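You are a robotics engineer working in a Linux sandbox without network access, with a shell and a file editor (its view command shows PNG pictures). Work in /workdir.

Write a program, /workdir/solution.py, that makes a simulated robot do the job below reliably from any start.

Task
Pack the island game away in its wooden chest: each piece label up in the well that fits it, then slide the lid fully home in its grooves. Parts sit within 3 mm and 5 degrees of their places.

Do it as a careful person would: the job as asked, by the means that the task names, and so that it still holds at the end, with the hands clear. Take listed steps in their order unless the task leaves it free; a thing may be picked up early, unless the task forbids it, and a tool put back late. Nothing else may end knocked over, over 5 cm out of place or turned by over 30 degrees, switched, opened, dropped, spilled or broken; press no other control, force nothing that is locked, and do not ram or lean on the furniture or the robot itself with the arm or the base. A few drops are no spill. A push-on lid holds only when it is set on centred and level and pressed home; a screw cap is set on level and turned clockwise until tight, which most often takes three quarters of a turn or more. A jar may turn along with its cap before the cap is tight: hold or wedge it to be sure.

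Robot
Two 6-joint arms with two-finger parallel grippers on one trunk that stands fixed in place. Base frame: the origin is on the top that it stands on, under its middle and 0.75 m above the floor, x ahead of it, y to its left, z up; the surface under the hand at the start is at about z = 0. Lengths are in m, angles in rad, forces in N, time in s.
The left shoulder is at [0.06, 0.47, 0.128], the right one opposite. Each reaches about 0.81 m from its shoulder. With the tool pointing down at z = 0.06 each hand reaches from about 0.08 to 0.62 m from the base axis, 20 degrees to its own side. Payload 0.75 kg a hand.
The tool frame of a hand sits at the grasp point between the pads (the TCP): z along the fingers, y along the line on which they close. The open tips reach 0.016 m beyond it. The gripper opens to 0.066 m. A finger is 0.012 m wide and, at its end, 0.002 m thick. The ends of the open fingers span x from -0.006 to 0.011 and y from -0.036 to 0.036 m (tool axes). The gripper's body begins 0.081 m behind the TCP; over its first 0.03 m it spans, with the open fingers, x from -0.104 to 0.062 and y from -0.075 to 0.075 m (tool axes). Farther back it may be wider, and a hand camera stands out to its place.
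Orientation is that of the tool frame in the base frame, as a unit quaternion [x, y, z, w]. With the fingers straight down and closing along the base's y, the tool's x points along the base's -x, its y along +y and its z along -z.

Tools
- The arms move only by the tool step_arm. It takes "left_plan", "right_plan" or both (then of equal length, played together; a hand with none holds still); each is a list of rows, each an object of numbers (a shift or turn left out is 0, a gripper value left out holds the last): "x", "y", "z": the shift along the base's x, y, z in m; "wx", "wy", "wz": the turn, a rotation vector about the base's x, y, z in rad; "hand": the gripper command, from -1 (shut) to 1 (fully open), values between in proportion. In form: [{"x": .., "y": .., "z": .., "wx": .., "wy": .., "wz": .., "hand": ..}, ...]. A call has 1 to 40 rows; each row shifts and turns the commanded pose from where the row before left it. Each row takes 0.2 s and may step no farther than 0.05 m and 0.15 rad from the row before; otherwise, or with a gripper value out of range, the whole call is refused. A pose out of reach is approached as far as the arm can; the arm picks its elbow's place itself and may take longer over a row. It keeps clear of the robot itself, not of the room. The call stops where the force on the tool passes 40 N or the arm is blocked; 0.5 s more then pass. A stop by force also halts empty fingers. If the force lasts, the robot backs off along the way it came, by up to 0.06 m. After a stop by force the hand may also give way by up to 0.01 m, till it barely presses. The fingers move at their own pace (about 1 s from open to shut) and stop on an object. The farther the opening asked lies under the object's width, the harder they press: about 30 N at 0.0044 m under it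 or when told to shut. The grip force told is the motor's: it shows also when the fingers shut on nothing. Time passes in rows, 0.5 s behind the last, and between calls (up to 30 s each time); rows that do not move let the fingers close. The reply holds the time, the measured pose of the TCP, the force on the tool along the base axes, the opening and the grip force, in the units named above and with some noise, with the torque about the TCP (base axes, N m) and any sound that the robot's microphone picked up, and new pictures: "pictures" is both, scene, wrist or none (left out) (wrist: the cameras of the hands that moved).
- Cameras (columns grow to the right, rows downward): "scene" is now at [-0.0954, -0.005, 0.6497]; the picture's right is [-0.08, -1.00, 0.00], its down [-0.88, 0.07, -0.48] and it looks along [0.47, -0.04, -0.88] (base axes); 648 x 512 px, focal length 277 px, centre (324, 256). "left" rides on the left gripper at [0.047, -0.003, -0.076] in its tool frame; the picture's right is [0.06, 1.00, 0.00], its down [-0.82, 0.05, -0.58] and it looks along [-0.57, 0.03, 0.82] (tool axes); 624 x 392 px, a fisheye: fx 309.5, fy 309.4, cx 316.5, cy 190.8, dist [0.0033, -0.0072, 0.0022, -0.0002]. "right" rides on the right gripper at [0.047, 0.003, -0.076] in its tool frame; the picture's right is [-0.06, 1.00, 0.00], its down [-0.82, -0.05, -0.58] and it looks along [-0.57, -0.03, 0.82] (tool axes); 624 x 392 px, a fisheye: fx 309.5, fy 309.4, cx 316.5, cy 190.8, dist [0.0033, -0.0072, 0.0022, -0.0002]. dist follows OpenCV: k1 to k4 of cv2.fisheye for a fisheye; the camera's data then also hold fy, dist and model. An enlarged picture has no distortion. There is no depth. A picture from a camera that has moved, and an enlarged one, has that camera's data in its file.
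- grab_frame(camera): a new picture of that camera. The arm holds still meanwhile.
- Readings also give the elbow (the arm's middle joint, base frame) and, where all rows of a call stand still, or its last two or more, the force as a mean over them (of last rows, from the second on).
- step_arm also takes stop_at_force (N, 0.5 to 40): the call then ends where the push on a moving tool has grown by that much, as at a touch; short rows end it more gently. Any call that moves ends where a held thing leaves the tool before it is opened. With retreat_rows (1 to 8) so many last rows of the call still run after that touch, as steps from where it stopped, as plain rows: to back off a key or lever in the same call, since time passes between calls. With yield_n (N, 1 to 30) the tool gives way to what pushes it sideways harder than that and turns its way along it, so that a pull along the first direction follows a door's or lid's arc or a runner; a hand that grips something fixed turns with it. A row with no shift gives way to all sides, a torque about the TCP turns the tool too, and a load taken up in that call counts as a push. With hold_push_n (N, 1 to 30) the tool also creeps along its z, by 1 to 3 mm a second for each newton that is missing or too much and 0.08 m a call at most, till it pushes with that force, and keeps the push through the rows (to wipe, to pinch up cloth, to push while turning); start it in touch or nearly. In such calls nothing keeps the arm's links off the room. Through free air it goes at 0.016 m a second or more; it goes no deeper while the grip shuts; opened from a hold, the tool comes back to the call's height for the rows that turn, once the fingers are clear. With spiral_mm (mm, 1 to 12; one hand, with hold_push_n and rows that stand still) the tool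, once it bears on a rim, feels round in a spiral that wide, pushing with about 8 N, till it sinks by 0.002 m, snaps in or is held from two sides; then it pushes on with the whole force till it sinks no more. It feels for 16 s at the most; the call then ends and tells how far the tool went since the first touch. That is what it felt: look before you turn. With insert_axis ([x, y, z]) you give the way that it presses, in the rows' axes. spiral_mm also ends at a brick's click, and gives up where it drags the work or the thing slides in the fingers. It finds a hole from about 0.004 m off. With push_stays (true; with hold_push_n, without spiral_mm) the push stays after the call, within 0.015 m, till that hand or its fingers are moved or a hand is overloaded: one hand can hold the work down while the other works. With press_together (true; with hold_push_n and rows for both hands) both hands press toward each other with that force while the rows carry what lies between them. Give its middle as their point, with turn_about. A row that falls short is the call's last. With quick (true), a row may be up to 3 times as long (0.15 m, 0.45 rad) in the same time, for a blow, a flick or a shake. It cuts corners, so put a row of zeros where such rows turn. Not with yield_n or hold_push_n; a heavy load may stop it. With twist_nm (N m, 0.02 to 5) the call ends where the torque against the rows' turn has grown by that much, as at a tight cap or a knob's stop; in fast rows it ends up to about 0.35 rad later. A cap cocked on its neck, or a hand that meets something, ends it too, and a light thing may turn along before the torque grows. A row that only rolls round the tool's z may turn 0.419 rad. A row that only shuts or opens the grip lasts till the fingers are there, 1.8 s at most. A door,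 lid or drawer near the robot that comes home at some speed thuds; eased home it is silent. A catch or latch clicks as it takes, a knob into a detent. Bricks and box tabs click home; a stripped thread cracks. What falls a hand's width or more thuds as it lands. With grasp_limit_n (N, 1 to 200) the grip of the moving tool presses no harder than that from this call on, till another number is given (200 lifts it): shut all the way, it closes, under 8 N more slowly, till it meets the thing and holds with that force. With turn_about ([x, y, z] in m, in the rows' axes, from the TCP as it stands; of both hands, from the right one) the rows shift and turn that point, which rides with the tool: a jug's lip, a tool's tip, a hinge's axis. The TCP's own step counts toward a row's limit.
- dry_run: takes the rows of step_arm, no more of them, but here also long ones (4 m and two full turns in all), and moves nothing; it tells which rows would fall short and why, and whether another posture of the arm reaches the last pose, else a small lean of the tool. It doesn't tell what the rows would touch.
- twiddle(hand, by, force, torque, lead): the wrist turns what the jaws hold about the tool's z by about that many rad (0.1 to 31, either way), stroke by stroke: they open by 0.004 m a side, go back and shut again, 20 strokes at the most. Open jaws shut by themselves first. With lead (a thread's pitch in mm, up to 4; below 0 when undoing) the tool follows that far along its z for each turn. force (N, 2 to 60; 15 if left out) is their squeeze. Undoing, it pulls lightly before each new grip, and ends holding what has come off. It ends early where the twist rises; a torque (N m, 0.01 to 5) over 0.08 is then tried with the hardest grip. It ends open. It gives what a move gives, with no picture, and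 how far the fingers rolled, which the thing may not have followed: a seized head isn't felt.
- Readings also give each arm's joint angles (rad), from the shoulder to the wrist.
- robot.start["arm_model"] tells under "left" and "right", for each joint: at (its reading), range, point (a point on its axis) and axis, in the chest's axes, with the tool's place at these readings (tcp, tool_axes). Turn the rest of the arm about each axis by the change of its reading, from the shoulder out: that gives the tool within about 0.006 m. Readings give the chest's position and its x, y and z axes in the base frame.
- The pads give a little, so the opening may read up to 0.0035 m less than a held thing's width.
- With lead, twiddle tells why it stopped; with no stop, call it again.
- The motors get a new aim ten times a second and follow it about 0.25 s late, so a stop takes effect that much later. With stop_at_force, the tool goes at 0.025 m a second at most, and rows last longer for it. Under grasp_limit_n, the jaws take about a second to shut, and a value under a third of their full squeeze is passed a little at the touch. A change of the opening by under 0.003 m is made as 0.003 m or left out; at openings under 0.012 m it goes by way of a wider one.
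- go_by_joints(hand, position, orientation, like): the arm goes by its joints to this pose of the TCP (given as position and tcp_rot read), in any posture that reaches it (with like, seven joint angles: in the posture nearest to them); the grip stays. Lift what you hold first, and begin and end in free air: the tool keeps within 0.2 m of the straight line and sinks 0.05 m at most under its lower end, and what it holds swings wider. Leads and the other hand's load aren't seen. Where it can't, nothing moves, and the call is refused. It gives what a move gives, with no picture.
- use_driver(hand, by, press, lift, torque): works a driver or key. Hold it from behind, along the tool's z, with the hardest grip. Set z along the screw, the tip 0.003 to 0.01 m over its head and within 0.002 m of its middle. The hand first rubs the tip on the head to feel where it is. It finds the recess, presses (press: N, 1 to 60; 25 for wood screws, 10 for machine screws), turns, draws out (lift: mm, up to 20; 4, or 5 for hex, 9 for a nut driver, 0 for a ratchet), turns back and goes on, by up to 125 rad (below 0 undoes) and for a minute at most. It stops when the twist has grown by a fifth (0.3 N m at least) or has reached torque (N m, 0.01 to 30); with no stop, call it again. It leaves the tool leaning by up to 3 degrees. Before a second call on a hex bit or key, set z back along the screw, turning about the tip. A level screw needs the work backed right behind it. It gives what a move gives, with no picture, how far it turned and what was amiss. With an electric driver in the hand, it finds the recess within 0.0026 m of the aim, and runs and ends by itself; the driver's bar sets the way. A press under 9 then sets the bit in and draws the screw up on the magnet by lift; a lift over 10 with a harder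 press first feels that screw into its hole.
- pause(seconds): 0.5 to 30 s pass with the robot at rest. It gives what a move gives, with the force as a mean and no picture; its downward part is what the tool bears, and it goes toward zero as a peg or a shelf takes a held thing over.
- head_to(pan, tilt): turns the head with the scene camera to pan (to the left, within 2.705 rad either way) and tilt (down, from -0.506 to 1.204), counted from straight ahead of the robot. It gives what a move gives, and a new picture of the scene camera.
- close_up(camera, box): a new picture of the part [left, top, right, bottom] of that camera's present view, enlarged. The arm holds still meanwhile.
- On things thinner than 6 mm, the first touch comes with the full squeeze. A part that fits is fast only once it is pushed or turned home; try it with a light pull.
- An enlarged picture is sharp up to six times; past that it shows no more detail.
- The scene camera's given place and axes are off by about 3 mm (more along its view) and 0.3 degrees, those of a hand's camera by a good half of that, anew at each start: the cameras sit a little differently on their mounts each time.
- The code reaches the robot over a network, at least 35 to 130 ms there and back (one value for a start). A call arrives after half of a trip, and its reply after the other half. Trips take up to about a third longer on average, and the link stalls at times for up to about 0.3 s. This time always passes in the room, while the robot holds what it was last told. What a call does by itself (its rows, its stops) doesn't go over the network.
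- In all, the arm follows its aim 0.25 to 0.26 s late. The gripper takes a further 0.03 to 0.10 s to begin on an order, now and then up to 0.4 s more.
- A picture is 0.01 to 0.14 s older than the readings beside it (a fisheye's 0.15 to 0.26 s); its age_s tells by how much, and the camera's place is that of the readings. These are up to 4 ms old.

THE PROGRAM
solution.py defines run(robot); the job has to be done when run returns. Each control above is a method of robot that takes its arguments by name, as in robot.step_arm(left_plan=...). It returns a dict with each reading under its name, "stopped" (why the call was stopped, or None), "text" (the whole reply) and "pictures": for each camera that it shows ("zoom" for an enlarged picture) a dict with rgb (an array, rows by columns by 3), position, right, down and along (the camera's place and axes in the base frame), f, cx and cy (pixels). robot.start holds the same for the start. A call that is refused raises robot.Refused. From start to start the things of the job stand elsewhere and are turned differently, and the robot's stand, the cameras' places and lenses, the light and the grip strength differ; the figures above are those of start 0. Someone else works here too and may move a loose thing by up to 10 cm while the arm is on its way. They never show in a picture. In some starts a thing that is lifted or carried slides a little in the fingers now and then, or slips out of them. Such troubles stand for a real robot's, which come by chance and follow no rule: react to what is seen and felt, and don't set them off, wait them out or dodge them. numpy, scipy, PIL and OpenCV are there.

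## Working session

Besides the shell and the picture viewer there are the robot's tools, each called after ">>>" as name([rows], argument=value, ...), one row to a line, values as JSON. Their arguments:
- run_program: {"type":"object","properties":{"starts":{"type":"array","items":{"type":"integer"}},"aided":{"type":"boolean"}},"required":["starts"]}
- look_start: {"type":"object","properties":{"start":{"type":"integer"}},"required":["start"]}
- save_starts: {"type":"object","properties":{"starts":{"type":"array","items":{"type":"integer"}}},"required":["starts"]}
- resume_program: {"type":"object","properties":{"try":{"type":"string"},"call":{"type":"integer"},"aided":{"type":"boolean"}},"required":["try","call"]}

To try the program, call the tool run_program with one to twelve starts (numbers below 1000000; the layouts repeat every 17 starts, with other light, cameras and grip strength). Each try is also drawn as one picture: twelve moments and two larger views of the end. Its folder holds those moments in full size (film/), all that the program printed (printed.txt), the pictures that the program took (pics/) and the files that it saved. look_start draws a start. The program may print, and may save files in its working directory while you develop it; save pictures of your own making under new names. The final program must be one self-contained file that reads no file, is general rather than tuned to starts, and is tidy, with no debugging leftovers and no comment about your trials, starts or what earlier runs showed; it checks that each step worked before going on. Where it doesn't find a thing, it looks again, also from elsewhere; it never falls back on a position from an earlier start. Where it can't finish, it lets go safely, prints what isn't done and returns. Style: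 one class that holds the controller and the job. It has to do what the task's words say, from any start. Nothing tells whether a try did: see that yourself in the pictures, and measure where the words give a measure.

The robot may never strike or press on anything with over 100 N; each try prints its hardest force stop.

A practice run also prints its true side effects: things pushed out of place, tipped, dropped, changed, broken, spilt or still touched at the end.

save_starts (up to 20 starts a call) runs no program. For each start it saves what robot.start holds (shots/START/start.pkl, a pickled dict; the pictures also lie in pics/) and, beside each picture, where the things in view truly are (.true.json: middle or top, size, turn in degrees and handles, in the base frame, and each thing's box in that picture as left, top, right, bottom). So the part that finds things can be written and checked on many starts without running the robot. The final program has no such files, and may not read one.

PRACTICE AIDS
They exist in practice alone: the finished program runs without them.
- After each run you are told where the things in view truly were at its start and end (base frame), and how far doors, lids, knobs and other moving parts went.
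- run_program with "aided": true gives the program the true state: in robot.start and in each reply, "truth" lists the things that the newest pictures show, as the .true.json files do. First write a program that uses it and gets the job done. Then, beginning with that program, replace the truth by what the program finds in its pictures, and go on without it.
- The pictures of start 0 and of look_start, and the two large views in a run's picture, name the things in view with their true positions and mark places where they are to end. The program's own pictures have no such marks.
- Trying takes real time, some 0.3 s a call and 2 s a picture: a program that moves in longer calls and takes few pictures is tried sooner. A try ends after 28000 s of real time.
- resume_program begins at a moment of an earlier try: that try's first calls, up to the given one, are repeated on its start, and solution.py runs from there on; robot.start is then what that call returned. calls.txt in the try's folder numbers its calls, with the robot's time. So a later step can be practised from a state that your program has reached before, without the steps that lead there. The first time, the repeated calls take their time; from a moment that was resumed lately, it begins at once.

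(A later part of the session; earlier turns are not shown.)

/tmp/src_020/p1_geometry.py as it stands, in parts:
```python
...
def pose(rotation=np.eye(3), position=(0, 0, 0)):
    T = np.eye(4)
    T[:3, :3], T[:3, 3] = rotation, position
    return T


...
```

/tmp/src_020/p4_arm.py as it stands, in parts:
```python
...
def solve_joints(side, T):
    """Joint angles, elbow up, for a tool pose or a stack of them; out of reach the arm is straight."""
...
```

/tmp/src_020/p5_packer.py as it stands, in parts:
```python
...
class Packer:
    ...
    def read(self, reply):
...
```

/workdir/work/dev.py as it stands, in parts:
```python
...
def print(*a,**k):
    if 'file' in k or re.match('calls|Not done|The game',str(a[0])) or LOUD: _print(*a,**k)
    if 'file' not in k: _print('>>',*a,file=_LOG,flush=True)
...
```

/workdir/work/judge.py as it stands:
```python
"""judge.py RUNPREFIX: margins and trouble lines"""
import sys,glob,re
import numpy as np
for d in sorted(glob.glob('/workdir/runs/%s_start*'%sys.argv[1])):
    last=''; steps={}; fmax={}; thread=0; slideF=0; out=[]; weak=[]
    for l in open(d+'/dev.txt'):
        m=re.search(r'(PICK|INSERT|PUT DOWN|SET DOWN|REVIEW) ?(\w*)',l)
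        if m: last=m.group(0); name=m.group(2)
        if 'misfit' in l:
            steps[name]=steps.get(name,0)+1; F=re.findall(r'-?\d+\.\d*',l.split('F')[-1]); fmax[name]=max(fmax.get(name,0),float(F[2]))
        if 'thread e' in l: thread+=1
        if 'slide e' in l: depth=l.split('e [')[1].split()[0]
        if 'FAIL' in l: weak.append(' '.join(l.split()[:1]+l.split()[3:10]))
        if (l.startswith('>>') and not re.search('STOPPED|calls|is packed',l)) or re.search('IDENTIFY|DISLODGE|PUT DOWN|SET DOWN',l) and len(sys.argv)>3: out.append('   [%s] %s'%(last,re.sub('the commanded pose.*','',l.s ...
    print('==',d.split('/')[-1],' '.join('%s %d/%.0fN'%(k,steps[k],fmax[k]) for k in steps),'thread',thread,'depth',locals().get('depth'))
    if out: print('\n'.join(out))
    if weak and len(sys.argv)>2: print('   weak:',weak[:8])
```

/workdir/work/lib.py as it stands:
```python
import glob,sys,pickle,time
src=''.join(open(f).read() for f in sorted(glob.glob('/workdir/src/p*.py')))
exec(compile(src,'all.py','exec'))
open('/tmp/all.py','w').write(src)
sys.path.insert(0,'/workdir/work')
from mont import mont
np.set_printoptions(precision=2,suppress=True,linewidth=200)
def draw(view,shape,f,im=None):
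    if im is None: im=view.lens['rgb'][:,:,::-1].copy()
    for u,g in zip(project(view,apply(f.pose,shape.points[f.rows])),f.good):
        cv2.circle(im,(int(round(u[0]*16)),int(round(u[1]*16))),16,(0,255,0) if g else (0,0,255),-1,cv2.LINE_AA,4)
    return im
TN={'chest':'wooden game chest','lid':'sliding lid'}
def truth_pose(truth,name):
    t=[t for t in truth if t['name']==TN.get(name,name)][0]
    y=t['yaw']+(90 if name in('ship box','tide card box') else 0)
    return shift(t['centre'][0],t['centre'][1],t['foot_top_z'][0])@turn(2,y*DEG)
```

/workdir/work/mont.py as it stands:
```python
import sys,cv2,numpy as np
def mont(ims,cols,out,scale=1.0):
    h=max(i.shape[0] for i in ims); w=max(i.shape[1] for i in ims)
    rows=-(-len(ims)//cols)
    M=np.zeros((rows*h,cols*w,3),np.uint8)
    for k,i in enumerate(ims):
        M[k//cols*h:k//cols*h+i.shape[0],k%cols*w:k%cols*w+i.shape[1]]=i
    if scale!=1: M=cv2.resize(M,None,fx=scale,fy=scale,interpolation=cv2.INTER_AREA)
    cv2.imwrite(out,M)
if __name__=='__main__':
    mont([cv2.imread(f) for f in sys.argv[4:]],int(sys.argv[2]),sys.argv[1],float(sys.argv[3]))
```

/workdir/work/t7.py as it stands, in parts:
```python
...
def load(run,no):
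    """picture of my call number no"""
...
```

```bash
cd /workdir && python3 work/judge.py 021 | cut -c1-170 | uniq -c | cut -c5-
```

```text
  1 == 021_start1 ship 9/8N sand 15/7N thread 0 depth None
  1    [PICK ship] >> SABOTAGE ship box
  1    [PICK sand] >> SABOTAGE sand timer
  1    [PICK tide] >> SABOTAGE tide card box
  6    [PUT DOWN tide] >> left hand out of reach, approached as far as the arm can
  1    [SET DOWN tide] >> left hand out of reach, approached as far as the arm can
  1    [PUT DOWN tide] >> left hand out of reach, approached as far as the arm can
  1    [SET DOWN tide] >> left hand out of reach, approached as far as the arm can
  1    [PUT DOWN tide] >> left hand out of reach, approached as far as the arm can
  2    [SET DOWN tide] >> left hand out of reach, approached as far as the arm can
  1    [PICK map] >> left hand out of reach, approached as far as the arm can
  1    [SET DOWN tide] >> left hand out of reach, approached as far as the arm can
  1    [PICK map] >> left hand out of reach, approached as far as the arm can
  1    [SET DOWN tide] >> left hand out of reach, approached as far as the arm can
  1    [PICK map] >> left hand out of reach, approached as far as the arm can
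  1    [SET DOWN tide] >> left hand out of reach, approached as far as the arm can
  1    [PICK map] >> left hand out of reach, approached as far as the arm can
  1    [SET DOWN tide] >> left hand out of reach, approached as far as the arm can
  1    [PICK map] >> left hand out of reach, approached as far as the arm can
  1    [SET DOWN tide] >> left hand out of reach, approached as far as the arm can
  1    [PICK map] >> left hand out of reach, approached as far as the arm can
  1    [SET DOWN tide] >> left hand out of reach, approached as far as the arm can
  1    [PICK map] >> left hand out of reach, approached as far as the arm can
  1    [SET DOWN tide] >> left hand out of reach, approached as far as the arm can
  1    [PICK map] >> left hand out of reach, approached as far as the arm can
  1    [SET DOWN tide] >> left hand out of reach, approached as far as the arm can
  1    [PICK map] >> left hand out of reach, approached as far as the arm can
  1    [SET DOWN tide] >> left hand out of reach, approached as far as the arm can
  1    [PICK pawn] >> left hand out of reach, approached as far as the arm can
  1    [SET DOWN tide] >> left hand out of reach, approached as far as the arm can
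  1    [PICK pawn] >> left hand out of reach, approached as far as the arm can
  1    [SET DOWN tide] >> left hand out of reach, approached as far as the arm can
  1    [PICK pawn] >> left hand out of reach, approached as far as the arm can
  1    [SET DOWN tide] >> left hand out of reach, approached as far as the arm can
  1    [PICK pawn] >> left hand out of reach, approached as far as the arm can
  1    [SET DOWN tide] >> left hand out of reach, approached as far as the arm can
  1    [PICK pawn] >> left hand out of reach, approached as far as the arm can
  1    [SET DOWN tide] >> left hand out of reach, approached as far as the arm can
  1    [PICK pawn] >> left hand out of reach, approached as far as the arm can
  1    [SET DOWN tide] >> left hand out of reach, approached as far as the arm can
  1    [PICK pawn] >> left hand out of reach, approached as far as the arm can
  1    [SET DOWN tide] >> left hand out of reach, approached as far as the arm can
  1    [PICK pawn] >> left hand out of reach, approached as far as the arm can
  1    [SET DOWN tide] >> left hand out of reach, approached as far as the arm can
  1    [PICK pawn] >> left hand out of reach, approached as far as the arm can
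 19    [SET DOWN tide] >> left hand out of reach, approached as far as the arm can
  1    [PICK dice] >> left hand out of reach, approached as far as the arm can
  1    [SET DOWN tide] >> left hand out of reach, approached as far as the arm can
  1    [PICK dice] >> left hand out of reach, approached as far as the arm can
  1    [SET DOWN tide] >> left hand out of reach, approached as far as the arm can
  1    [PICK dice] >> left hand out of reach, approached as far as the arm can
  1    [SET DOWN tide] >> left hand out of reach, approached as far as the arm can
  1    [PICK dice] >> left hand out of reach, approached as far as the arm can
  1    [SET DOWN tide] >> left hand out of reach, approached as far as the arm can
  1    [PICK dice] >> left hand out of reach, approached as far as the arm can
  1    [SET DOWN tide] >> left hand out of reach, approached as far as the arm can
  1    [PICK dice] >> left hand out of reach, approached as far as the arm can
  1    [SET DOWN tide] >> left hand out of reach, approached as far as the arm can
  1    [PICK dice] >> left hand out of reach, approached as far as the arm can
  1    [SET DOWN tide] >> left hand out of reach, approached as far as the arm can
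  1    [PICK dice] >> left hand out of reach, approached as far as the arm can
  1    [SET DOWN tide] >> left hand out of reach, approached as far as the arm can
  1    [PICK dice] >> left hand out of reach, approached as far as the arm can
  1    [SET DOWN tide] >> left hand out of reach, approached as far as the arm can
  1    [REVIEW] >> left hand out of reach, approached as far as the arm can
  1    [SET DOWN tide] >> left hand out of reach, approached as far as the arm can
  1    [PUT DOWN tide] >> left hand out of reach, approached as far as the arm can
  1    [SET DOWN tide] >> left hand out of reach, approached as far as the arm can
  1    [PUT DOWN tide] >> left hand out of reach, approached as far as the arm can
  1    [SET DOWN tide] >> left hand out of reach, approached as far as the arm can
  1    [PUT DOWN tide] >> left hand out of reach, approached as far as the arm can
  1    [SET DOWN tide] >> left hand out of reach, approached as far as the arm can
  1    [PUT DOWN tide] >> left hand out of reach, approached as far as the arm can
  1    [SET DOWN tide] >> left hand out of reach, approached as far as the arm can
  1    [PUT DOWN tide] >> left hand out of reach, approached as far as the arm can
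  1    [SET DOWN tide] >> left hand out of reach, approached as far as the arm can
  1    [PUT DOWN tide] >> left hand out of reach, approached as far as the arm can
  1    [SET DOWN tide] >> left hand out of reach, approached as far as the arm can
  1    [PUT DOWN tide] >> left hand out of reach, approached as far as the arm can
  1    [SET DOWN tide] >> left hand out of reach, approached as far as the arm can
  1    [PUT DOWN tide] >> left hand out of reach, approached as far as the arm can
  1    [SET DOWN tide] >> left hand out of reach, approached as far as the arm can
  1    [PUT DOWN tide] >> left hand out of reach, approached as far as the arm can
  2    [SET DOWN tide] >> left hand out of reach, approached as far as the arm can
  1    [PICK map] >> left hand out of reach, approached as far as the arm can
  1    [SET DOWN tide] >> left hand out of reach, approached as far as the arm can
  1    [PICK map] >> left hand out of reach, approached as far as the arm can
  1    [SET DOWN tide] >> left hand out of reach, approached as far as the arm can
  1    [PICK map] >> left hand out of reach, approached as far as the arm can
  1    [SET DOWN tide] >> left hand out of reach, approached as far as the arm can
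  1    [PICK map] >> left hand out of reach, approached as far as the arm can
  1    [SET DOWN tide] >> left hand out of reach, approached as far as the arm can
  1    [PICK map] >> left hand out of reach, approached as far as the arm can
  1    [SET DOWN tide] >> left hand out of reach, approached as far as the arm can
  1    [PICK map] >> left hand out of reach, approached as far as the arm can
  1    [SET DOWN tide] >> left hand out of reach, approached as far as the arm can
  1    [PICK map] >> left hand out of reach, approached as far as the arm can
  1    [SET DOWN tide] >> left hand out of reach, approached as far as the arm can
  1    [PICK map] >> left hand out of reach, approached as far as the arm can
  1    [SET DOWN tide] >> left hand out of reach, approached as far as the arm can
  1    [PICK map] >> left hand out of reach, approached as far as the arm can
  1    [SET DOWN tide] >> left hand out of reach, approached as far as the arm can
  1    [PICK pawn] >> left hand out of reach, approached as far as the arm can
  1    [SET DOWN tide] >> left hand out of reach, approached as far as the arm can
  1    [PICK pawn] >> left hand out of reach, approached as far as the arm can
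  1    [SET DOWN tide] >> left hand out of reach, approached as far as the arm can
  1    [PICK pawn] >> left hand out of reach, approached as far as the arm can
  1    [SET DOWN tide] >> left hand out of reach, approached as far as the arm can
  1    [PICK pawn] >> left hand out of reach, approached as far as the arm can
  1    [SET DOWN tide] >> left hand out of reach, approached as far as the arm can
  1    [PICK pawn] >> left hand out of reach, approached as far as the arm can
  1    [SET DOWN tide] >> left hand out of reach, approached as far as the arm can
  1    [PICK pawn] >> left hand out of reach, approached as far as the arm can
  1    [SET DOWN tide] >> left hand out of reach, approached as far as the arm can
  1    [PICK pawn] >> left hand out of reach, approached as far as the arm can
  1    [SET DOWN tide] >> left hand out of reach, approached as far as the arm can
  1    [PICK pawn] >> left hand out of reach, approached as far as the arm can
  1    [SET DOWN tide] >> left hand out of reach, approached as far as the arm can
  1    [PICK pawn] >> left hand out of reach, approached as far as the arm can
 19    [SET DOWN tide] >> left hand out of reach, approached as far as the arm can
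  1    [PICK dice] >> left hand out of reach, approached as far as the arm can
  1    [SET DOWN tide] >> left hand out of reach, approached as far as the arm can
  1    [PICK dice] >> left hand out of reach, approached as far as the arm can
  1    [SET DOWN tide] >> left hand out of reach, approached as far as the arm can
  1    [PICK dice] >> left hand out of reach, approached as far as the arm can
  1    [SET DOWN tide] >> left hand out of reach, approached as far as the arm can
  1    [PICK dice] >> left hand out of reach, approached as far as the arm can
  1    [SET DOWN tide] >> left hand out of reach, approached as far as the arm can
  1    [PICK dice] >> left hand out of reach, approached as far as the arm can
  1    [SET DOWN tide] >> left hand out of reach, approached as far as the arm can
  1    [PICK dice] >> left hand out of reach, approached as far as the arm can
  1    [SET DOWN tide] >> left hand out of reach, approached as far as the arm can
  1    [PICK dice] >> left hand out of reach, approached as far as the arm can
  1    [SET DOWN tide] >> left hand out of reach, approached as far as the arm can
  1    [PICK dice] >> left hand out of reach, approached as far as the arm can
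  1    [SET DOWN tide] >> left hand out of reach, approached as far as the arm can
  1    [PICK dice] >> left hand out of reach, approached as far as the arm can
  1    [SET DOWN tide] >> left hand out of reach, approached as far as the arm can
  1    [REVIEW] >> left hand out of reach, approached as far as the arm can
  1    [SET DOWN tide] >> left hand out of reach, approached as far as the arm can
  1    [PUT DOWN tide] >> left hand out of reach, approached as far as the arm can
  1    [SET DOWN tide] >> left hand out of reach, approached as far as the arm can
  1    [PUT DOWN tide] >> left hand out of reach, approached as far as the arm can
  1    [SET DOWN tide] >> left hand out of reach, approached as far as the arm can
  1    [PUT DOWN tide] >> left hand out of reach, approached as far as the arm can
  1    [SET DOWN tide] >> left hand out of reach, approached as far as the arm can
  1    [PUT DOWN tide] >> left hand out of reach, approached as far as the arm can
  1    [SET DOWN tide] >> left hand out of reach, approached as far as the arm can
  1    [PUT DOWN tide] >> left hand out of reach, approached as far as the arm can
  1    [SET DOWN tide] >> left hand out of reach, approached as far as the arm can
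  1    [PUT DOWN tide] >> left hand out of reach, approached as far as the arm can
  1    [SET DOWN tide] >> left hand out of reach, approached as far as the arm can
  1    [PUT DOWN tide] >> left hand out of reach, approached as far as the arm can
  1    [SET DOWN tide] >> left hand out of reach, approached as far as the arm can
  1    [PUT DOWN tide] >> left hand out of reach, approached as far as the arm can
  1    [SET DOWN tide] >> left hand out of reach, approached as far as the arm can
  1    [PUT DOWN tide] >> left hand out of reach, approached as far as the arm can
  2    [SET DOWN tide] >> left hand out of reach, approached as far as the arm can
  1    [PICK map] >> left hand out of reach, approached as far as the arm can
  1    [SET DOWN tide] >> left hand out of reach, approached as far as the arm can
  1    [PICK map] >> left hand out of reach, approached as far as the arm can
  1    [SET DOWN tide] >> left hand out of reach, approached as far as the arm can
  1    [PICK map] >> left hand out of reach, approached as far as the arm can
  1    [SET DOWN tide] >> left hand out of reach, approached as far as the arm can
  1    [PICK map] >> left hand out of reach, approached as far as the arm can
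  1    [SET DOWN tide] >> left hand out of reach, approached as far as the arm can
  1    [PICK map] >> left hand out of reach, approached as far as the arm can
  1    [SET DOWN tide] >> left hand out of reach, approached as far as the arm can
  1    [PICK map] >> left hand out of reach, approached as far as the arm can
  1    [SET DOWN tide] >> left hand out of reach, approached as far as the arm can
  1    [PICK map] >> left hand out of reach, approached as far as the arm can
  1    [SET DOWN tide] >> left hand out of reach, approached as far as the arm can
  1    [PICK map] >> left hand out of reach, approached as far as the arm can
  1    [SET DOWN tide] >> left hand out of reach, approached as far as the arm can
  1    [PICK map] >> left hand out of reach, approached as far as the arm can
  1    [SET DOWN tide] >> left hand out of reach, approached as far as the arm can
  1    [PICK pawn] >> left hand out of reach, approached as far as the arm can
  1    [SET DOWN tide] >> left hand out of reach, approached as far as the arm can
  1    [PICK pawn] >> left hand out of reach, approached as far as the arm can
  1    [SET DOWN tide] >> left hand out of reach, approached as far as the arm can
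  1    [PICK pawn] >> left hand out of reach, approached as far as the arm can
  1    [SET DOWN tide] >> left hand out of reach, approached as far as the arm can
  1    [PICK pawn] >> left hand out of reach, approached as far as the arm can
  1    [SET DOWN tide] >> left hand out of reach, approached as far as the arm can
  1    [PICK pawn] >> left hand out of reach, approached as far as the arm can
  1    [SET DOWN tide] >> left hand out of reach, approached as far as the arm can
  1    [PICK pawn] >> left hand out of reach, approached as far as the arm can
  1    [SET DOWN tide] >> left hand out of reach, approached as far as the arm can
  1    [PICK pawn] >> left hand out of reach, approached as far as the arm can
  1    [SET DOWN tide] >> left hand out of reach, approached as far as the arm can
  1    [PICK pawn] >> left hand out of reach, approached as far as the arm can
  1    [SET DOWN tide] >> left hand out of reach, approached as far as the arm can
  1    [PICK pawn] >> left hand out of reach, approached as far as the arm can
 19    [SET DOWN tide] >> left hand out of reach, approached as far as the arm can
  1    [PICK dice] >> left hand out of reach, approached as far as the arm can
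  1    [SET DOWN tide] >> left hand out of reach, approached as far as the arm can
  1    [PICK dice] >> left hand out of reach, approached as far as the arm can
  1    [SET DOWN tide] >> left hand out of reach, approached as far as the arm can
  1    [PICK dice] >> left hand out of reach, approached as far as the arm can
  1    [SET DOWN tide] >> left hand out of reach, approached as far as the arm can
  1    [PICK dice] >> left hand out of reach, approached as far as the arm can
  1    [SET DOWN tide] >> left hand out of reach, approached as far as the arm can
  1    [PICK dice] >> left hand out of reach, approached as far as the arm can
  1    [SET DOWN tide] >> left hand out of reach, approached as far as the arm can
  1    [PICK dice] >> left hand out of reach, approached as far as the arm can
  1    [SET DOWN tide] >> left hand out of reach, approached as far as the arm can
  1    [PICK dice] >> left hand out of reach, approached as far as the arm can
  1    [SET DOWN tide] >> left hand out of reach, approached as far as the arm can
  1    [PICK dice] >> left hand out of reach, approached as far as the arm can
  1    [SET DOWN tide] >> left hand out of reach, approached as far as the arm can
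  1    [PICK dice] >> left hand out of reach, approached as far as the arm can
  1    [SET DOWN tide] >> left hand out of reach, approached as far as the arm can
  1    [REVIEW] >> left hand out of reach, approached as far as the arm can
  3    [SET DOWN tide] >> left hand out of reach, approached as far as the arm can
  1    [SET DOWN tide] >> Not done: the tide card box is not in its well; the map tile box is not in its well; the pawn box is not in its well; the coin 
  1 == 021_start12 ship 10/2N sand 10/6N tide 26/6N pawn 10/2N coin 10/2N dice 16/3N map 13/1N thread 15 depth -222.
  1    [PICK ship] >> SABOTAGE ship box
  1    [PICK sand] >> SABOTAGE sand timer
  1    [PICK tide] >> SABOTAGE tide card box
  1    [PICK map] >> SABOTAGE map tile box
  1    [INSERT map] >> the map tile box has turned in the fingers
  1    [PICK map] >> missed the map tile box
  1    [PICK map] >> stopped in row 2 (left hand): the force on the tool passed its limit at 40 N (the readings are from after the stop); 
  1    [PICK map] >> left hand out of reach, approached as far as the arm can
  1    [PICK map] >> stopped in row 2 (right hand): the force on the tool passed its limit at 40 N (the readings are from after the stop); 
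  1    [PICK map] >> stopped in row 2 (left hand): the force on the tool passed its limit at 40 N (the readings are from after the stop); 
  1    [PICK map] >> stopped in row 2 (right hand): the force on the tool passed its limit at 40 N (the readings are from after the stop); 
  1    [PICK map] >> stopped in row 6 (right hand): the force on the tool passed its limit at 46 N (the readings are from after the stop); 
  1    [PICK pawn] >> SABOTAGE pawn box
  1    [PICK coin] >> SABOTAGE coin tin
  1    [PICK coin] >> the coin tin is not seen clearly
  1    [PICK coin] >> the coin tin is not where it was
  1    [PICK coin] >> the coin tin is not seen clearly
  1    [PICK coin] >> the coin tin is not where it was
  1    [PICK dice] >> SABOTAGE dice cup
  1    [PUT DOWN dice] >> the dice cup is not where it was
  1    [REVIEW] >> the tide card box is not seen sitting in its well
  1    [PICK map] >> missed the map tile box
  2    [PICK map] >> left hand out of reach, approached as far as the arm can
  1    [PUT DOWN map] >> the map tile box is not seen in the hand
  1    [PUT DOWN map] >> the map tile box has turned in the fingers
  1    [PUT DOWN map] >> the map tile box is not where it was
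  2    [PUT DOWN map] >> the map tile box is not seen in the hand
  1 == 021_start126 ship 10/2N sand 10/7N tide 18/2N map 13/5N pawn 12/7N coin 10/2N dice 13/8N thread 18 depth -221.8
  1    [PICK ship] >> SABOTAGE ship box
  1    [PICK sand] >> the sand timer is not where it was
  1    [PICK sand] >> SABOTAGE sand timer
  1    [PICK tide] >> SABOTAGE tide card box
  1    [PICK map] >> SABOTAGE map tile box
  1    [PICK map] >> missed the map tile box
  6    [PUT DOWN map] >> the map tile box is not seen in the hand
  1    [PICK pawn] >> SABOTAGE pawn box
  1    [PICK coin] >> SABOTAGE coin tin
  1    [PICK dice] >> SABOTAGE dice cup
  1 == 021_start16 ship 9/2N sand 9/6N tide 12/8N pawn 10/3N coin 10/2N dice 15/8N thread 15 depth -221.7
  1    [PICK ship] >> SABOTAGE ship box
  1    [PICK sand] >> SABOTAGE sand timer
  1    [PICK tide] >> SABOTAGE tide card box
  1    [PICK map] >> SABOTAGE map tile box
  1    [PICK pawn] >> the pawn box is not where it was
  1    [PICK pawn] >> SABOTAGE pawn box
  1    [PICK coin] >> SABOTAGE coin tin
  1    [PICK dice] >> SABOTAGE dice cup
  1 == 021_start4 sand 13/6N tide 12/9N pawn 13/5N coin 10/2N dice 9/8N map 27/9N thread 15 depth -222.3
  1    [PICK ship] >> the ship box is not where it was
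  1    [PICK ship] >> SABOTAGE ship box
  1    [PICK ship] >> stopped in row 1 (left hand): the force on the tool passed its limit at 42 N (the readings are from after the stop); 
  1    [PUT DOWN ship] >> the ship box is not seen in the hand
  1    [INSERT ship] >> stopped in row 8 (left hand): the held thing left the tool; 
  1    [PICK sand] >> SABOTAGE sand timer
  1    [PICK tide] >> #148 heard thud
  1    [PICK tide] >> stopped in row 19 (left hand): the held thing left the tool; 
  1    [PICK tide] >> SABOTAGE tide card box
  1    [PICK map] >> SABOTAGE map tile box
  1    [PICK map] >> stopped in row 4 (right hand): the force on the tool passed its limit at 48 N (the readings are from after the stop); 
  1    [PICK map] >> stopped in row 5 (left hand): the force on the tool passed its limit at 42 N (the readings are from after the stop); 
  1    [PICK map] >> stopped in row 4 (right hand): the force on the tool passed its limit at 48 N (the readings are from after the stop); 
  1    [PICK map] >> stopped in row 6 (left hand): the force on the tool passed its limit at 43 N (the readings are from after the stop); 
  1    [PICK map] >> stopped in row 6 (left hand): the force on the tool passed its limit at 44 N (the readings are from after the stop); 
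  1    [PICK map] >> missed the map tile box
  1    [PICK map] >> stopped in row 6 (left hand): the force on the tool passed its limit at 42 N (the readings are from after the stop); 
  1    [PICK map] >> missed the map tile box
  1    [PICK pawn] >> SABOTAGE pawn box
  1    [PICK pawn] >> missed the pawn box
  1    [PICK coin] >> SABOTAGE coin tin
  1    [PICK dice] >> SABOTAGE dice cup
  2    [PICK map] >> left hand out of reach, approached as far as the arm can
  1    [PICK map] >> stopped in row 6 (right hand): the force on the tool passed its limit at 49 N (the readings are from after the stop); 
  1    [PICK map] >> stopped in row 4 (right hand): the force on the tool passed its limit at 46 N (the readings are from after the stop); 
  1    [PICK map] >> stopped in row 7 (right hand): the force on the tool passed its limit at 45 N (the readings are from after the stop); 
  1    [PICK map] >> stopped in row 6 (left hand): the force on the tool passed its limit at 41 N (the readings are from after the stop); 
  1    [PICK map] >> stopped in row 7 (right hand): the force on the tool passed its limit at 41 N (the readings are from after the stop); 
  1    [PICK map] >> stopped in row 7 (right hand): the force on the tool passed its limit at 43 N (the readings are from after the stop); 
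  1    [PICK map] >> stopped in row 5 (left hand): the force on the tool passed its limit at 40 N (the readings are from after the stop); 
  1    [REVIEW] >> the chest is not where it was
  1    [PICK map] >> missed the map tile box
  1    [INSERT map] >> stopped in row 6 (left hand): the held thing left the tool; 
  1    [INSERT map] >> the chest is not where it was
  1    [INSERT map] >> the map tile box is not seen in the hand
  1    [PUT DOWN map] >> the map tile box has turned in the fingers
  1 == 021_start9 ship 13/2N sand 13/9N tide 16/5N map 13/7N pawn 10/3N coin 13/2N dice 13/8N thread 15 depth -222.
  1    [PICK ship] >> SABOTAGE ship box
  1    [PICK sand] >> SABOTAGE sand timer
  1    [PICK tide] >> SABOTAGE tide card box
  1    [PICK map] >> SABOTAGE map tile box
  1    [PICK map] >> the map tile box is not where it was
  1    [PICK pawn] >> the pawn box is not where it was
  1    [PICK pawn] >> SABOTAGE pawn box
  1    [PICK coin] >> SABOTAGE coin tin
  1    [PUT DOWN coin] >> the coin tin has turned in the fingers
  1    [PICK dice] >> SABOTAGE dice cup
```

```bash
cd /workdir && python3 - <<'EOF'
s=open('work/judge.py').read()
s=s.replace("    if out: print('\\n'.join(out))","    import collections; cnt=collections.Counter(out)\n    if out: print('\\n'.join(k+(' x%d'%v if v>1 else '') for k,v in list(cnt.items())[:30]))")
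s=s.replace("'the commanded pose.*'","'the commanded pose.*|\\(the readings.*|, approached.*'")
open('work/judge.py','w').write(s)
EOF
grep -n "SABOTAGE tide" runs/021_start1/dev.txt; awk '/SABOTAGE tide/{f=1} f{print; n++} n>32{exit}' runs/021_start1/dev.txt | cut -c1-220; cat work/calls.py
```

```text
118:>> SABOTAGE tide card box
>> SABOTAGE tide card box
#109 t345   see right chest  OK sup 0.77 con 0.34 n409 surp 0 inn [ 0.6 -0.3  0.6] [ 0.   0.1 -0.2] vs truth [1.2 2.7 0.1] tilt 0
#109 t345   see right chest  OK sup 0.85 con 0.42 n403 surp 0 inn [-0.1  0.3 -0.3] [ 0.  -0.1  0.2] vs truth [1.2 2.6 0.1] tilt 0
#109 t345   see right chest  OK sup 0.84 con 0.41 n333 surp 0 inn [-0.4 -0.5 -1.4] [-0.2  0.1 -0.1] vs truth [1.1 2.6 0.1] tilt 0
#109 t345   see head chest  OK sup 0.87 con 0.47 n438 surp 0 inn [-0.5  0.2  1.2] [-0.  0. -0.] vs truth [1.1 2.6 0.1] tilt 0
#109 t345   see right tide card box  OK sup 0.83 con 0.65 n30 surp 0 inn [-0.2 -0.1 -0.4] [-0.4 -0.  -0.3] vs truth [ 2.1  3.5 -1.2] tilt 180
#109 t345   see right tide card box  OK sup 0.84 con 0.66 n26 surp 0 inn [-0.1 -0.1 -0.5] [ 0.8  0.6 -0.2] vs truth [ 2.1  3.8 -1.7] tilt 180
#109 t345   see right tide card box  OK sup 0.74 con 0.68 n30 surp 0 inn [-0.1 -0.5  0.2] [ 0.6 -0.2 -0. ] vs truth [ 1.9  3.6 -1.5] tilt 180
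#109 t345   see head tide card box  OK sup 0.87 con 0.66 n42 surp 0 inn [-0.2  0.2 -0.2] [ 0.2 -0.   0.2] vs truth [ 1.8  3.7 -1.6] tilt 180
#109 t345 IDENTIFY tide card box 4 True vs truth [ 1.8  3.7 -1.6] tilt 180 est tilt 179
#115 t386   see right chest  OK sup 0.77 con 0.42 n300 surp 0 inn [ 0.   0.5 -0.3] [ 0.1  0.1 -0.2] vs truth [1.  2.8 0.1] tilt 0
#115 t386   see right chest  OK sup 0.84 con 0.44 n345 surp 0 inn [-0.3 -0.5 -0.3] [-0.   0.   0.1] vs truth [1.  2.8 0.1] tilt 0
#115 t386   see right chest  OK sup 0.77 con 0.42 n383 surp 1 inn [-0.2  0.2 -0.3] [-0.1  0.  -0.1] vs truth [1.  2.8 0.1] tilt 0
#115 t386   see head chest  OK sup 0.86 con 0.47 n438 surp 0 inn [-0.6  0.   1.3] [-0. -0.  0.] vs truth [1.  2.8 0.1] tilt 0
#115 t386   see right tide card box  OK sup 0.90 con 0.66 n56 surp 0 inn [ 0.9 -0.1 -1.9] [-0.7  1.9  0.5] vs truth [ 1.2  3.8 -2.1] tilt 180
#115 t386   see right tide card box  OK sup 0.83 con 0.66 n42 surp 0 inn [-0.   0.1  0.1] [ 0.1  0.1 -0. ] vs truth [ 1.2  3.8 -1.9] tilt 180
#115 t386   see right tide card box  OK sup 0.72 con 0.65 n38 surp 0 inn [-0.1 -0.3 -0.2] [ 0.1 -0.1 -0.2] vs truth [ 1.2  3.7 -1.9] tilt 180
#115 t386   see head tide card box  OK sup 0.87 con 0.66 n42 surp 0 inn [ 0.1 -0.1  0.5] [ 0.4 -0.1  0.1] vs truth [ 1.3  3.7 -1.8] tilt 180
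#115 t386 IDENTIFY tide card box 4 True vs truth [ 1.3  3.7 -1.8] tilt 180 est tilt 179
#115 t386 PICK tide card box left lean 40 roll -0 w 21/21/37 cost 2.1 onward 28.0 q [-1.3  0.6  1.5  0.8  0.9 -1.5]
#116 t408   see left tide card box  OK sup 0.84 con 0.68 n40 surp 2 inn [ 5.7  1.3 -1.3] [ 1.  -1.9  0.7] vs truth [ 1.4  3.8 -1.8] tilt 180
#117 t409   see left tide card box  OK sup 0.82 con 0.68 n44 surp 4 inn [0.2 0.1 0.3] [-0.2 -0.3  0. ] vs truth [ 1.4  3.9 -1.8] tilt 180
#119 t412   held gap 19.6 force 11.9 grip err [ 0.2 -0.2  1.   0.3 -0.6  0.5]
#119 t412 PUT DOWN tide card box [119.1 314.   31. ]
#120 t419   see left tide card box held OK sup 0.68 con 0.61 n33 surp 18 inn [ 1.3  2.8 -2.7] [-1.   3.5  0.3] vs truth [-3.2 -7.5  2.4] tilt 89
>> left hand out of reach, approached as far as the arm can
#123 t424 PUT DOWN tide card box [119.1 314.   31. ]
#124 t427   see left tide card box held OK sup 0.76 con 0.64 n33 surp 27 inn [-0.1  0.6  0.2] [-0.3  0.6  0.1] vs truth [-3.2 -7.6  2.5] tilt 92
>> left hand out of reach, approached as far as the arm can
#127 t432 PUT DOWN tide card box [119.1 314.   31. ]
#128 t434   see left tide card box held OK sup 0.74 con 0.64 n33 surp 10 inn [-0.6 -0.7  0.7] [ 0.9 -1.7 -0.4] vs truth [-3.6 -7.9  2.4] tilt 93
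>> left hand out of reach, approached as far as the arm can
#130 t437 SET DOWN tide card box
"""calls.py run a b: readings of calls a..b"""
import sys,pickle,numpy as np
np.set_printoptions(precision=1,suppress=True,linewidth=200)
log=pickle.load(open('/workdir/runs/%s/log.pkl'%sys.argv[1],'rb'))
for n,name,kw,r in log[int(sys.argv[2]):int(sys.argv[3])+1]:
    side=[s for s in('left','right') if s+'_plan' in kw]
    if not side: print(n,name); continue
    s=side[0]; rows=kw[s+'_plan']; d=np.sum([[x.get(k,0) for k in 'xyz'] for x in rows],0)*1e3
    print(n,s,'rows',len(rows),'d',d,'hand',[round(x['hand'],2) for x in rows if 'hand' in x],'pos',np.array(r[s+'_position'])*1e3,'F',np.array(r[s+'_wrist_force']),'gap %.1f'%(r[s+'_finger_gap']*1e3),'gf',r[s+'_gripper_force'],r['stopped'] or '')
```

```bash
cd /workdir && python3 work/calls.py 021_start1 119 136 | cut -c1-170; cat > /tmp/d2.py <<'EOF'
exec(open('/workdir/work/lib.py').read())
np.set_printoptions(precision=2,suppress=True,linewidth=200)
log=pickle.load(open('/workdir/runs/021_start1/log.pkl','rb'))
for n,name,kw,r in log[120:137]:
    T=pose(Rotation.from_quat(r['left_tcp_rot']).as_matrix(),r['left_position'])
    print(n,np.array(r['left_joint angles']),solve_joints('left',T),'z',T[:3,2],[ (k,r[k]) for k in r if 'reach' in k])
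EOF
python3 /tmp/d2.py | cut -c1-330
```

```text
119 left rows 1 d [0. 0. 0.] hand [-1.0] pos [335.5 -20.   65. ] F [-0.6  2.6  2.4] gap 19.6 gf 11.9 
120 left rows 30 d [-218.2  343.2   44.8] hand [] pos [117.  322.7 115.8] F [ 0.1 -1.3  2.1] gap 19.6 gf 11.7 
121 left rows 7 d [ -6.1   0.7 -82.4] hand [] pos [113.2 323.   43.1] F [1.  1.  0.6] gap 19.6 gf 12.0 
122 left rows 4 d [0. 0. 0.] hand [] pos [112.2 322.9  42.7] F [0.5 0.1 0.6] gap 19.6 gf 11.3 
123 left rows 6 d [ 4.9 -2.  65.6] hand [] pos [112.  322.6 103. ] F [-0.7 -0.3 -3. ] gap 19.6 gf 11.6 
124 left rows 8 d [ 0.6 -0.4 -4.3] hand [] pos [117.5 320.8 104.8] F [-0.1  1.6  1.3] gap 19.6 gf 11.5 
125 left rows 6 d [ -5.7   1.9 -71.6] hand [] pos [113.3 322.5  43.5] F [1.5 0.2 2.1] gap 19.6 gf 11.9 
126 left rows 4 d [0. 0. 0.] hand [] pos [112.9 322.7  43.2] F [ 1.5 -0.3  1.6] gap 19.6 gf 11.8 
127 left rows 6 d [ 4.8 -2.  64.9] hand [] pos [113.  323.3 101.4] F [ 0.3 -0.6 -3.5] gap 19.6 gf 11.4 
128 left rows 8 d [-0.6 -2.  -3. ] hand [] pos [116.6 318.7 104. ] F [0.1 0.9 1.2] gap 19.6 gf 11.5 
129 left rows 6 d [ -3.5   4.8 -71. ] hand [] pos [114.3 322.9  43.9] F [ 0.8 -0.5  1.7] gap 19.6 gf 11.6 
130 left rows 4 d [0. 0. 0.] hand [] pos [113.9 323.1  43.6] F [ 0.6 -0.9  2. ] gap 19.6 gf 11.7 
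131 left rows 17 d [ 14.  -11.3  58.8] hand [] pos [128.  311.  102.6] F [ 0.7 -0.7  0.5] gap 19.6 gf 11.1 
132 left rows 1 d [ 0.  0. -4.] hand [] pos [128.3 311.5  97.9] F [0.7 0.  1.5] gap 19.6 gf 11.7 
133 left rows 1 d [ 0.  0. -4.] hand [] pos [128.5 311.   93.8] F [ 1.1 -0.9  1. ] gap 19.6 gf 11.8 
134 left rows 1 d [ 0.  0. -4.] hand [] pos [128.5 311.   90.3] F [ 0.8 -0.7  1.1] gap 19.6 gf 11.4 
135 left rows 1 d [ 0.  0. -4.] hand [] pos [128.3 311.   85.7] F [0.2 0.  0.9] gap 19.6 gf 11.8 
136 left rows 1 d [ 0.  0. -4.] hand [] pos [128.4 311.2  82.2] F [ 1.8 -0.6  2. ] gap 19.6 gf 11.9 
120 [ 0.44 -0.32  0.    2.51  0.58  1.53  0.74] [-0.44 -0.32  2.51 -0.58  1.53 -0.74] z [-0.65 -0.3  -0.7 ] []
121 [ 0.47 -0.12  0.    2.64  0.6   1.22  0.53] [-0.48 -0.12  2.64 -0.6   1.22 -0.53] z [-0.62 -0.28 -0.73] [('left hand out of reach, approached as far as the arm can', "row 6 (row 6: the arm would meet the robot's body; short by 0.01 m and 0.017 rad)")]
122 [ 0.48 -0.12  0.    2.64  0.61  1.21  0.53] [-0.48 -0.12  2.64 -0.61  1.21 -0.53] z [-0.62 -0.28 -0.73] []
123 [ 0.48 -0.34  0.    2.56  0.57  1.45  0.72] [-0.48 -0.34  2.56 -0.57  1.45 -0.72] z [-0.61 -0.29 -0.74] []
124 [ 0.47 -0.32  0.    2.53  0.56  1.46  0.72] [-0.48 -0.32  2.53 -0.56  1.46 -0.72] z [-0.61 -0.28 -0.74] []
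125 [ 0.48 -0.13  0.    2.64  0.6   1.21  0.53] [-0.48 -0.13  2.64 -0.6   1.21 -0.53] z [-0.61 -0.28 -0.74] [('left hand out of reach, approached as far as the arm can', "row 5 (row 5: the arm would meet the robot's body; short by 0.01 m and 0.0 rad)")]
126 [ 0.48 -0.13  0.    2.64  0.6   1.21  0.53] [-0.49 -0.13  2.64 -0.6   1.21 -0.54] z [-0.61 -0.28 -0.74] []
127 [ 0.49 -0.34  0.    2.55  0.56  1.45  0.72] [-0.49 -0.34  2.55 -0.56  1.45 -0.72] z [-0.6  -0.27 -0.75] []
128 [ 0.49 -0.33  0.    2.54  0.57  1.45  0.73] [-0.49 -0.33  2.54 -0.57  1.45 -0.74] z [-0.6  -0.28 -0.75] []
129 [ 0.47 -0.12  0.    2.63  0.6   1.22  0.53] [-0.47 -0.12  2.63 -0.6   1.22 -0.53] z [-0.62 -0.28 -0.74] [('left hand out of reach, approached as far as the arm can', "row 5 (row 5: the arm would meet the robot's body; short by 0.01 m and 0.0 rad)")]
130 [ 0.47 -0.12  0.    2.63  0.6   1.22  0.53] [-0.47 -0.13  2.64 -0.6   1.22 -0.53] z [-0.61 -0.28 -0.74] []
131 [ 0.81 -0.03  0.    2.26  0.3   1.63  0.4 ] [-0.82 -0.03  2.26 -0.3   1.63 -0.41] z [-0.65  0.25 -0.72] []
132 [ 0.81 -0.02  0.    2.27  0.3   1.61  0.4 ] [-0.81 -0.02  2.27 -0.3   1.61 -0.4 ] z [-0.65  0.25 -0.72] []
133 [ 0.81 -0.01  0.    2.27  0.3   1.6   0.39] [-0.82 -0.01  2.27 -0.3   1.6  -0.4 ] z [-0.65  0.26 -0.72] []
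134 [0.81 0.   0.   2.27 0.3  1.59 0.39] [-0.81  0.    2.27 -0.3   1.59 -0.39] z [-0.65  0.25 -0.72] []
135 [0.81 0.01 0.   2.28 0.3  1.57 0.38] [-0.81  0.01  2.28 -0.3   1.57 -0.39] z [-0.65  0.25 -0.72] []
136 [0.81 0.02 0.   2.29 0.3  1.56 0.38] [-0.82  0.02  2.28 -0.3   1.56 -0.38] z [-0.65  0.26 -0.72] []
```

```bash
cd /workdir && cat > /tmp/d2.py <<'EOF'
exec(open('/workdir/work/lib.py').read())
np.set_printoptions(precision=2,suppress=True,linewidth=200)
for run in ('021_start1','021_start4','021_start12'):
  log=pickle.load(open('/workdir/runs/%s/log.pkl'%run,'rb')); c=0; print(run)
  for n,name,kw,r in log:
    k=[k for k in r if 'reach' in k]
    if not k: continue
    side=k[0].split()[0]; c+=1
    T=pose(Rotation.from_quat(r[side+'_tcp_rot']).as_matrix(),r[side+'_position'])
    if c<14 or c%40==0: print(n,side,(T[:3,3]*1e3).round(),solve_joints(side,T),'z',T[:3,2],r[k[0]][:150])
EOF
python3 /tmp/d2.py | cut -c1-300
```

```text
021_start1
121 left [113. 323.  43.] [-0.48 -0.12  2.64 -0.6   1.22 -0.53] z [-0.62 -0.28 -0.73] row 6 (row 6: the arm would meet the robot's body; short by 0.01 m and 0.017 rad)
125 left [113. 322.  44.] [-0.48 -0.13  2.64 -0.6   1.21 -0.53] z [-0.61 -0.28 -0.74] row 5 (row 5: the arm would meet the robot's body; short by 0.01 m and 0.0 rad)
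129 left [114. 323.  44.] [-0.47 -0.12  2.63 -0.6   1.22 -0.53] z [-0.62 -0.28 -0.74] row 5 (row 5: the arm would meet the robot's body; short by 0.01 m and 0.0 rad)
164 left [-15.  63. 129.] [-1.8   0.17  1.7   0.09  1.19  0.87] z [ 0.06 -0.11 -0.99] row 18 (row 18: the arm would meet the robot's body; short by 0.003 m and 0.017 rad)
167 left [-16.  58. 135.] [-1.79  0.17  1.67  0.08  1.2   0.87] z [ 0.05 -0.12 -0.99] row 3 (row 3: the arm would meet the robot's body; short by 0.013 m and 0.035 rad)
170 left [-16.  57. 137.] [-1.79  0.17  1.67  0.08  1.2   0.87] z [ 0.05 -0.12 -0.99] row 3 (row 3: the arm would meet the robot's body; short by 0.012 m and 0.035 rad)
172 left [-12.  57. 137.] [-1.78  0.17  1.67  0.08  1.2   0.85] z [ 0.05 -0.12 -0.99] row 3 (row 3: the arm would meet the robot's body; short by 0.006 m and 0.035 rad)
173 left [-11.  57. 137.] [-1.78  0.17  1.67  0.08  1.2   0.85] z [ 0.05 -0.12 -0.99] row 3 (row 3: the arm would meet the robot's body; short by 0.011 m and 0.035 rad)
175 left [-11.  57. 138.] [-1.78  0.17  1.67  0.08  1.2   0.85] z [ 0.05 -0.12 -0.99] row 3 (row 3: the arm would meet the robot's body; short by 0.012 m and 0.07 rad)
176 left [-11.  57. 138.] [-1.78  0.17  1.67  0.08  1.2   0.85] z [ 0.05 -0.12 -0.99] row 3 (row 3: the arm would meet the robot's body; short by 0.012 m and 0.035 rad)
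178 left [-11.  56. 139.] [-1.78  0.17  1.67  0.08  1.2   0.85] z [ 0.05 -0.12 -0.99] row 3 (row 3: the arm would meet the robot's body; short by 0.012 m and 0.07 rad)
179 left [-11.  56. 139.] [-1.78  0.16  1.67  0.08  1.2   0.85] z [ 0.05 -0.12 -0.99] row 3 (row 3: the arm would meet the robot's body; short by 0.012 m and 0.07 rad)
180 left [-10.  56. 139.] [-1.78  0.17  1.66  0.09  1.21  0.85] z [ 0.06 -0.12 -0.99] row 3 (row 3: the arm would meet the robot's body; short by 0.006 m and 0.035 rad)
221 left [-10.  57. 141.] [-1.78  0.16  1.67  0.09  1.21  0.84] z [ 0.06 -0.12 -0.99] row 3 (row 3: the arm would meet the robot's body; short by 0.012 m and 0.07 rad)
281 left [ -9.  57. 143.] [-1.77  0.15  1.67  0.09  1.2   0.84] z [ 0.06 -0.13 -0.99] row 3 (row 3: the arm would meet the robot's body; short by 0.011 m and 0.07 rad)
340 left [ -9.  58. 143.] [-1.77  0.15  1.67  0.08  1.21  0.84] z [ 0.05 -0.13 -0.99] row 3 (row 3: the arm would meet the robot's body; short by 0.006 m and 0.035 rad)
400 left [-10.  56. 144.] [-1.78  0.15  1.67  0.09  1.2   0.84] z [ 0.05 -0.13 -0.99] row 3 (row 3: the arm would meet the robot's body; short by 0.013 m and 0.07 rad)
460 left [-10.  57. 144.] [-1.78  0.15  1.67  0.09  1.21  0.84] z [ 0.06 -0.13 -0.99] row 3 (row 3: the arm would meet the robot's body; short by 0.012 m and 0.07 rad)
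520 left [ -9.  58. 143.] [-1.77  0.15  1.67  0.09  1.21  0.84] z [ 0.06 -0.13 -0.99] row 3 (row 3: the arm would meet the robot's body; short by 0.012 m and 0.07 rad)
021_start4
442 left [419. -13. 102.] [-0.62  1.23  0.35 -1.21  1.72  0.78] z [-0.66 -0.66 -0.35] row 1 (row 1: joint 2 at its end (1 is at the shoulder); short by 0.009 m and 0.017 rad)
447 left [417. -11. 103.] [-0.62  1.21  0.4  -1.22  1.72  0.8 ] z [-0.67 -0.67 -0.33] row 1 (row 1: joint 2 at its end (1 is at the shoulder); short by 0.01 m and 0.035 rad)
021_start12
219 left [397.   8.  96.] [-0.71  1.14  0.29 -0.77  1.87  0.59] z [-0.58 -0.38 -0.72] row 1 (row 1: joint 2 at its end (1 is at the shoulder); short by 0.014 m and 0.035 rad)
579 left [365. -20. 169.] [-0.94  0.92  0.31 -0.22  1.81 -2.14] z [-0.12 -0.2  -0.97] row 24 (row 24: the arm is stretched; short by 0.003 m and 0.035 rad)
585 left [366. -18. 170.] [-0.94  0.96  0.23 -0.21  1.86 -2.1 ] z [-0.11 -0.19 -0.98] row 23 (row 23: the arm is stretched; short by 0.003 m and 0.052 rad)
```

```bash
cd /workdir && awk '/#130 t437 SET DOWN/{f=1} f{print; n++} n>32{exit}' runs/021_start1/dev.txt | cut -c1-200; python3 work/calls.py 021_start1 148 168 | cut -c1-150
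```

```text
#130 t437 SET DOWN tide card box
#158 t489   see chest NOTHING
#158 t489   see left chest  OK sup 0.92 con 0.30 n129 surp 0 inn [-13.   -8.6   0.4] [-0.9  1.8 -0.3] vs truth [1.1 2.8 0.1] tilt 0
#158 t489   see left chest  OK sup 0.78 con 0.36 n27 surp 2 inn [ 1.8 -2.5  0.1] [0.1 0.  0.3] vs truth [1.  2.8 0.1] tilt 0
#158 t489   see chest NOTHING
#158 t489   see left tide card box  OK sup 0.88 con 0.61 n62 surp 0 inn [-0.7  0.2 -0.2] [-2.9 -3.8  2.1] vs truth [-7.   0.9 -4.4] tilt 89
#158 t489   see left tide card box  OK sup 0.60 con 0.43 n62 surp 0 inn [ 0.6 -0.5  0.9] [ 0.4  1.4 -0.1] vs truth [-6.6  0.7 -2.9] tilt 89
#158 t489   see left tide card box  OK sup 0.54 con 0.43 n62 surp 0 inn [ 0.8 -0.5  0.3] [ 0.2  0.2 -0.1] vs truth [-6.4 -0.5 -3.7] tilt 89
#158 t489   see head tide card box  OK sup 0.66 con 0.34 n62 surp 0 inn [1.9 1.6 3.9] [ 0.4  0.3 -0.4] vs truth [-6.  -0.3 -1.4] tilt 89
#158 t489 IDENTIFY tide card box 4 True vs truth [-6.  -0.3 -1.4] tilt 89 est tilt 89
#158 t489 PICK tide card box left lean -39 roll -11 w 21/26/42 cost 12.2 onward 5.3 q [-2.1 -0.2  2.6  0.7  1.2  0.9]
#160 t513   see left tide card box  OK sup 0.84 con 0.48 n62 surp 1 inn [ 1.8  0.1 -4.6] [-0.3  0.1  0.1] vs truth [-5.8 -0.5 -1.2] tilt 89
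#161 t515   see left tide card box  OK sup 0.64 con 0.51 n62 surp 4 inn [-0.  -0.9 -0.2] [-0.  -0.  -0.2] vs truth [-5.8 -0.3 -2.1] tilt 89
#163 t519   held gap 20.0 force 11.1 grip err [-0.   0.7  1.6  0.1  0.3  0. ]
#163 t519 PUT DOWN tide card box [ 100.  -254.5    0. ]
>> left hand out of reach, approached as far as the arm can
#166 t525 PUT DOWN tide card box [ 100.  -254.5    0. ]
>> left hand out of reach, approached as far as the arm can
#169 t529 PUT DOWN tide card box [ 100.  -254.5    0. ]
>> left hand out of reach, approached as far as the arm can
#171 t532 SET DOWN tide card box
>> left hand out of reach, approached as far as the arm can
#172 t533 PUT DOWN tide card box [ 100.  -254.5    0. ]
>> left hand out of reach, approached as far as the arm can
#174 t536 SET DOWN tide card box
>> left hand out of reach, approached as far as the arm can
#175 t537 PUT DOWN tide card box [ 100.  -254.5    0. ]
>> left hand out of reach, approached as far as the arm can
#177 t539 SET DOWN tide card box
>> left hand out of reach, approached as far as the arm can
#178 t541 SET DOWN tide card box
>> left hand out of reach, approached as far as the arm can
#179 t542 PICK map tile box left lean 0 roll 0 w 44/44/60 cost 0.4 onward 1.2 q [-0.9  0.3  1.8  0.1  1.  -0.1]
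148 left rows 1 d [ 0.  0. -4.] hand [] pos [129.3 310.4  33.9] F [ 0.5 -1.2  2.1] gap 19.6 gf 12.1 
149 left rows 1 d [ 0.  0. -4.] hand [] pos [128.7 311.1  30.7] F [ 0.3 -1.   0.8] gap 19.6 gf 11.3 
150 left rows 1 d [ 0.  0. -4.] hand [] pos [129.1 310.9  26.2] F [ 1.3 -1.5  3.3] gap 19.6 gf 12.0 
151 left rows 1 d [ 0.  0. -4.] hand [] pos [129.1 311.   24.9] F [ 6.   0.8 15.6] gap 20.0 gf 12.1 
152 left rows 1 d [0. 0. 0.] hand [0.06] pos [128.9 310.7  22.2] F [ 0.6 -1.3  2. ] gap 34.8 gf 0.1 
153 left rows 9 d [ 5.3 -6.9 75.2] hand [] pos [130.5 308.3  89.6] F [ 0.4  1.2 -3. ] gap 34.8 gf 0.2 
154 left rows 35 d [ 51.5 -15.1  29.1] hand [1.0] pos [183.6 290.1 126.9] F [1.4 0.2 2.2] gap 65.6 gf 0.1 
155 left rows 27 d [-76.2  52.8   2.9] hand [1.0] pos [107.2 342.1 130.9] F [-0.1 -0.3  2.6] gap 65.6 gf 0.2 
156 left rows 27 d [-41.9 -90.2  -4. ] hand [1.0] pos [ 65.8 252.2 126.6] F [-1.  -0.9  2.4] gap 65.6 gf 0.1 
157 left rows 37 d [208.1 374.8  70.3] hand [] pos [274.  626.  197.1] F [ 1.1 -0.3  2.4] gap 65.6 gf 0.2 
158 close_up
159 left rows 40 d [-173.5 -327.8  -75.4] hand [0.27] pos [ 98.9 297.8 118.2] F [-2.  -3.1  0. ] gap 42.0 gf 0.0 
160 left rows 6 d [ -4.8   0.2 -16.8] hand [] pos [ 94.7 298.9 104.6] F [-1.2  0.1  1.8] gap 42.0 gf 0.0 
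161 left rows 4 d [  1.3  -0.4 -27.5] hand [] pos [ 95.2 298.4  77.5] F [-0.9 -0.1  1.7] gap 42.0 gf 0.2 
162 left rows 5 d [  0.2   5.7 -29. ] hand [] pos [ 95.5 301.9  48.1] F [-0.1 -3.9  3.4] gap 41.6 gf 0.1 
163 left rows 1 d [0. 0. 0.] hand [-1.0] pos [ 96.  303.   46.8] F [-1.5 -1.5  2.6] gap 20.0 gf 11.1 
164 left rows 36 d [  -4.4 -542.6   42.5] hand [] pos [-15.4  63.3 129.2] F [ 1.1  4.2 -0.5] gap 20.0 gf 11.2 
165 left rows 4 d [0. 0. 0.] hand [] pos [-15.5  61.9 130. ] F [ 0.6  3.1 -1.2] gap 20.0 gf 11.2 
166 left rows 2 d [-0.5 -1.2 14.2] hand [] pos [-16.   58.8 134.6] F [ 0.6  2.4 -2.8] gap 20.0 gf 10.9 
167 left rows 21 d [ 109.6 -294.5  -57. ] hand [] pos [-16.5  58.5 135.2] F [ 0.7  1.4 -1.8] gap 20.0 gf 10.5 
168 left rows 4 d [0. 0. 0.] hand [] pos [-16.3  58.  135.7] F [-0.4  1.1 -0.8] gap 20.0 gf 10.8 
```

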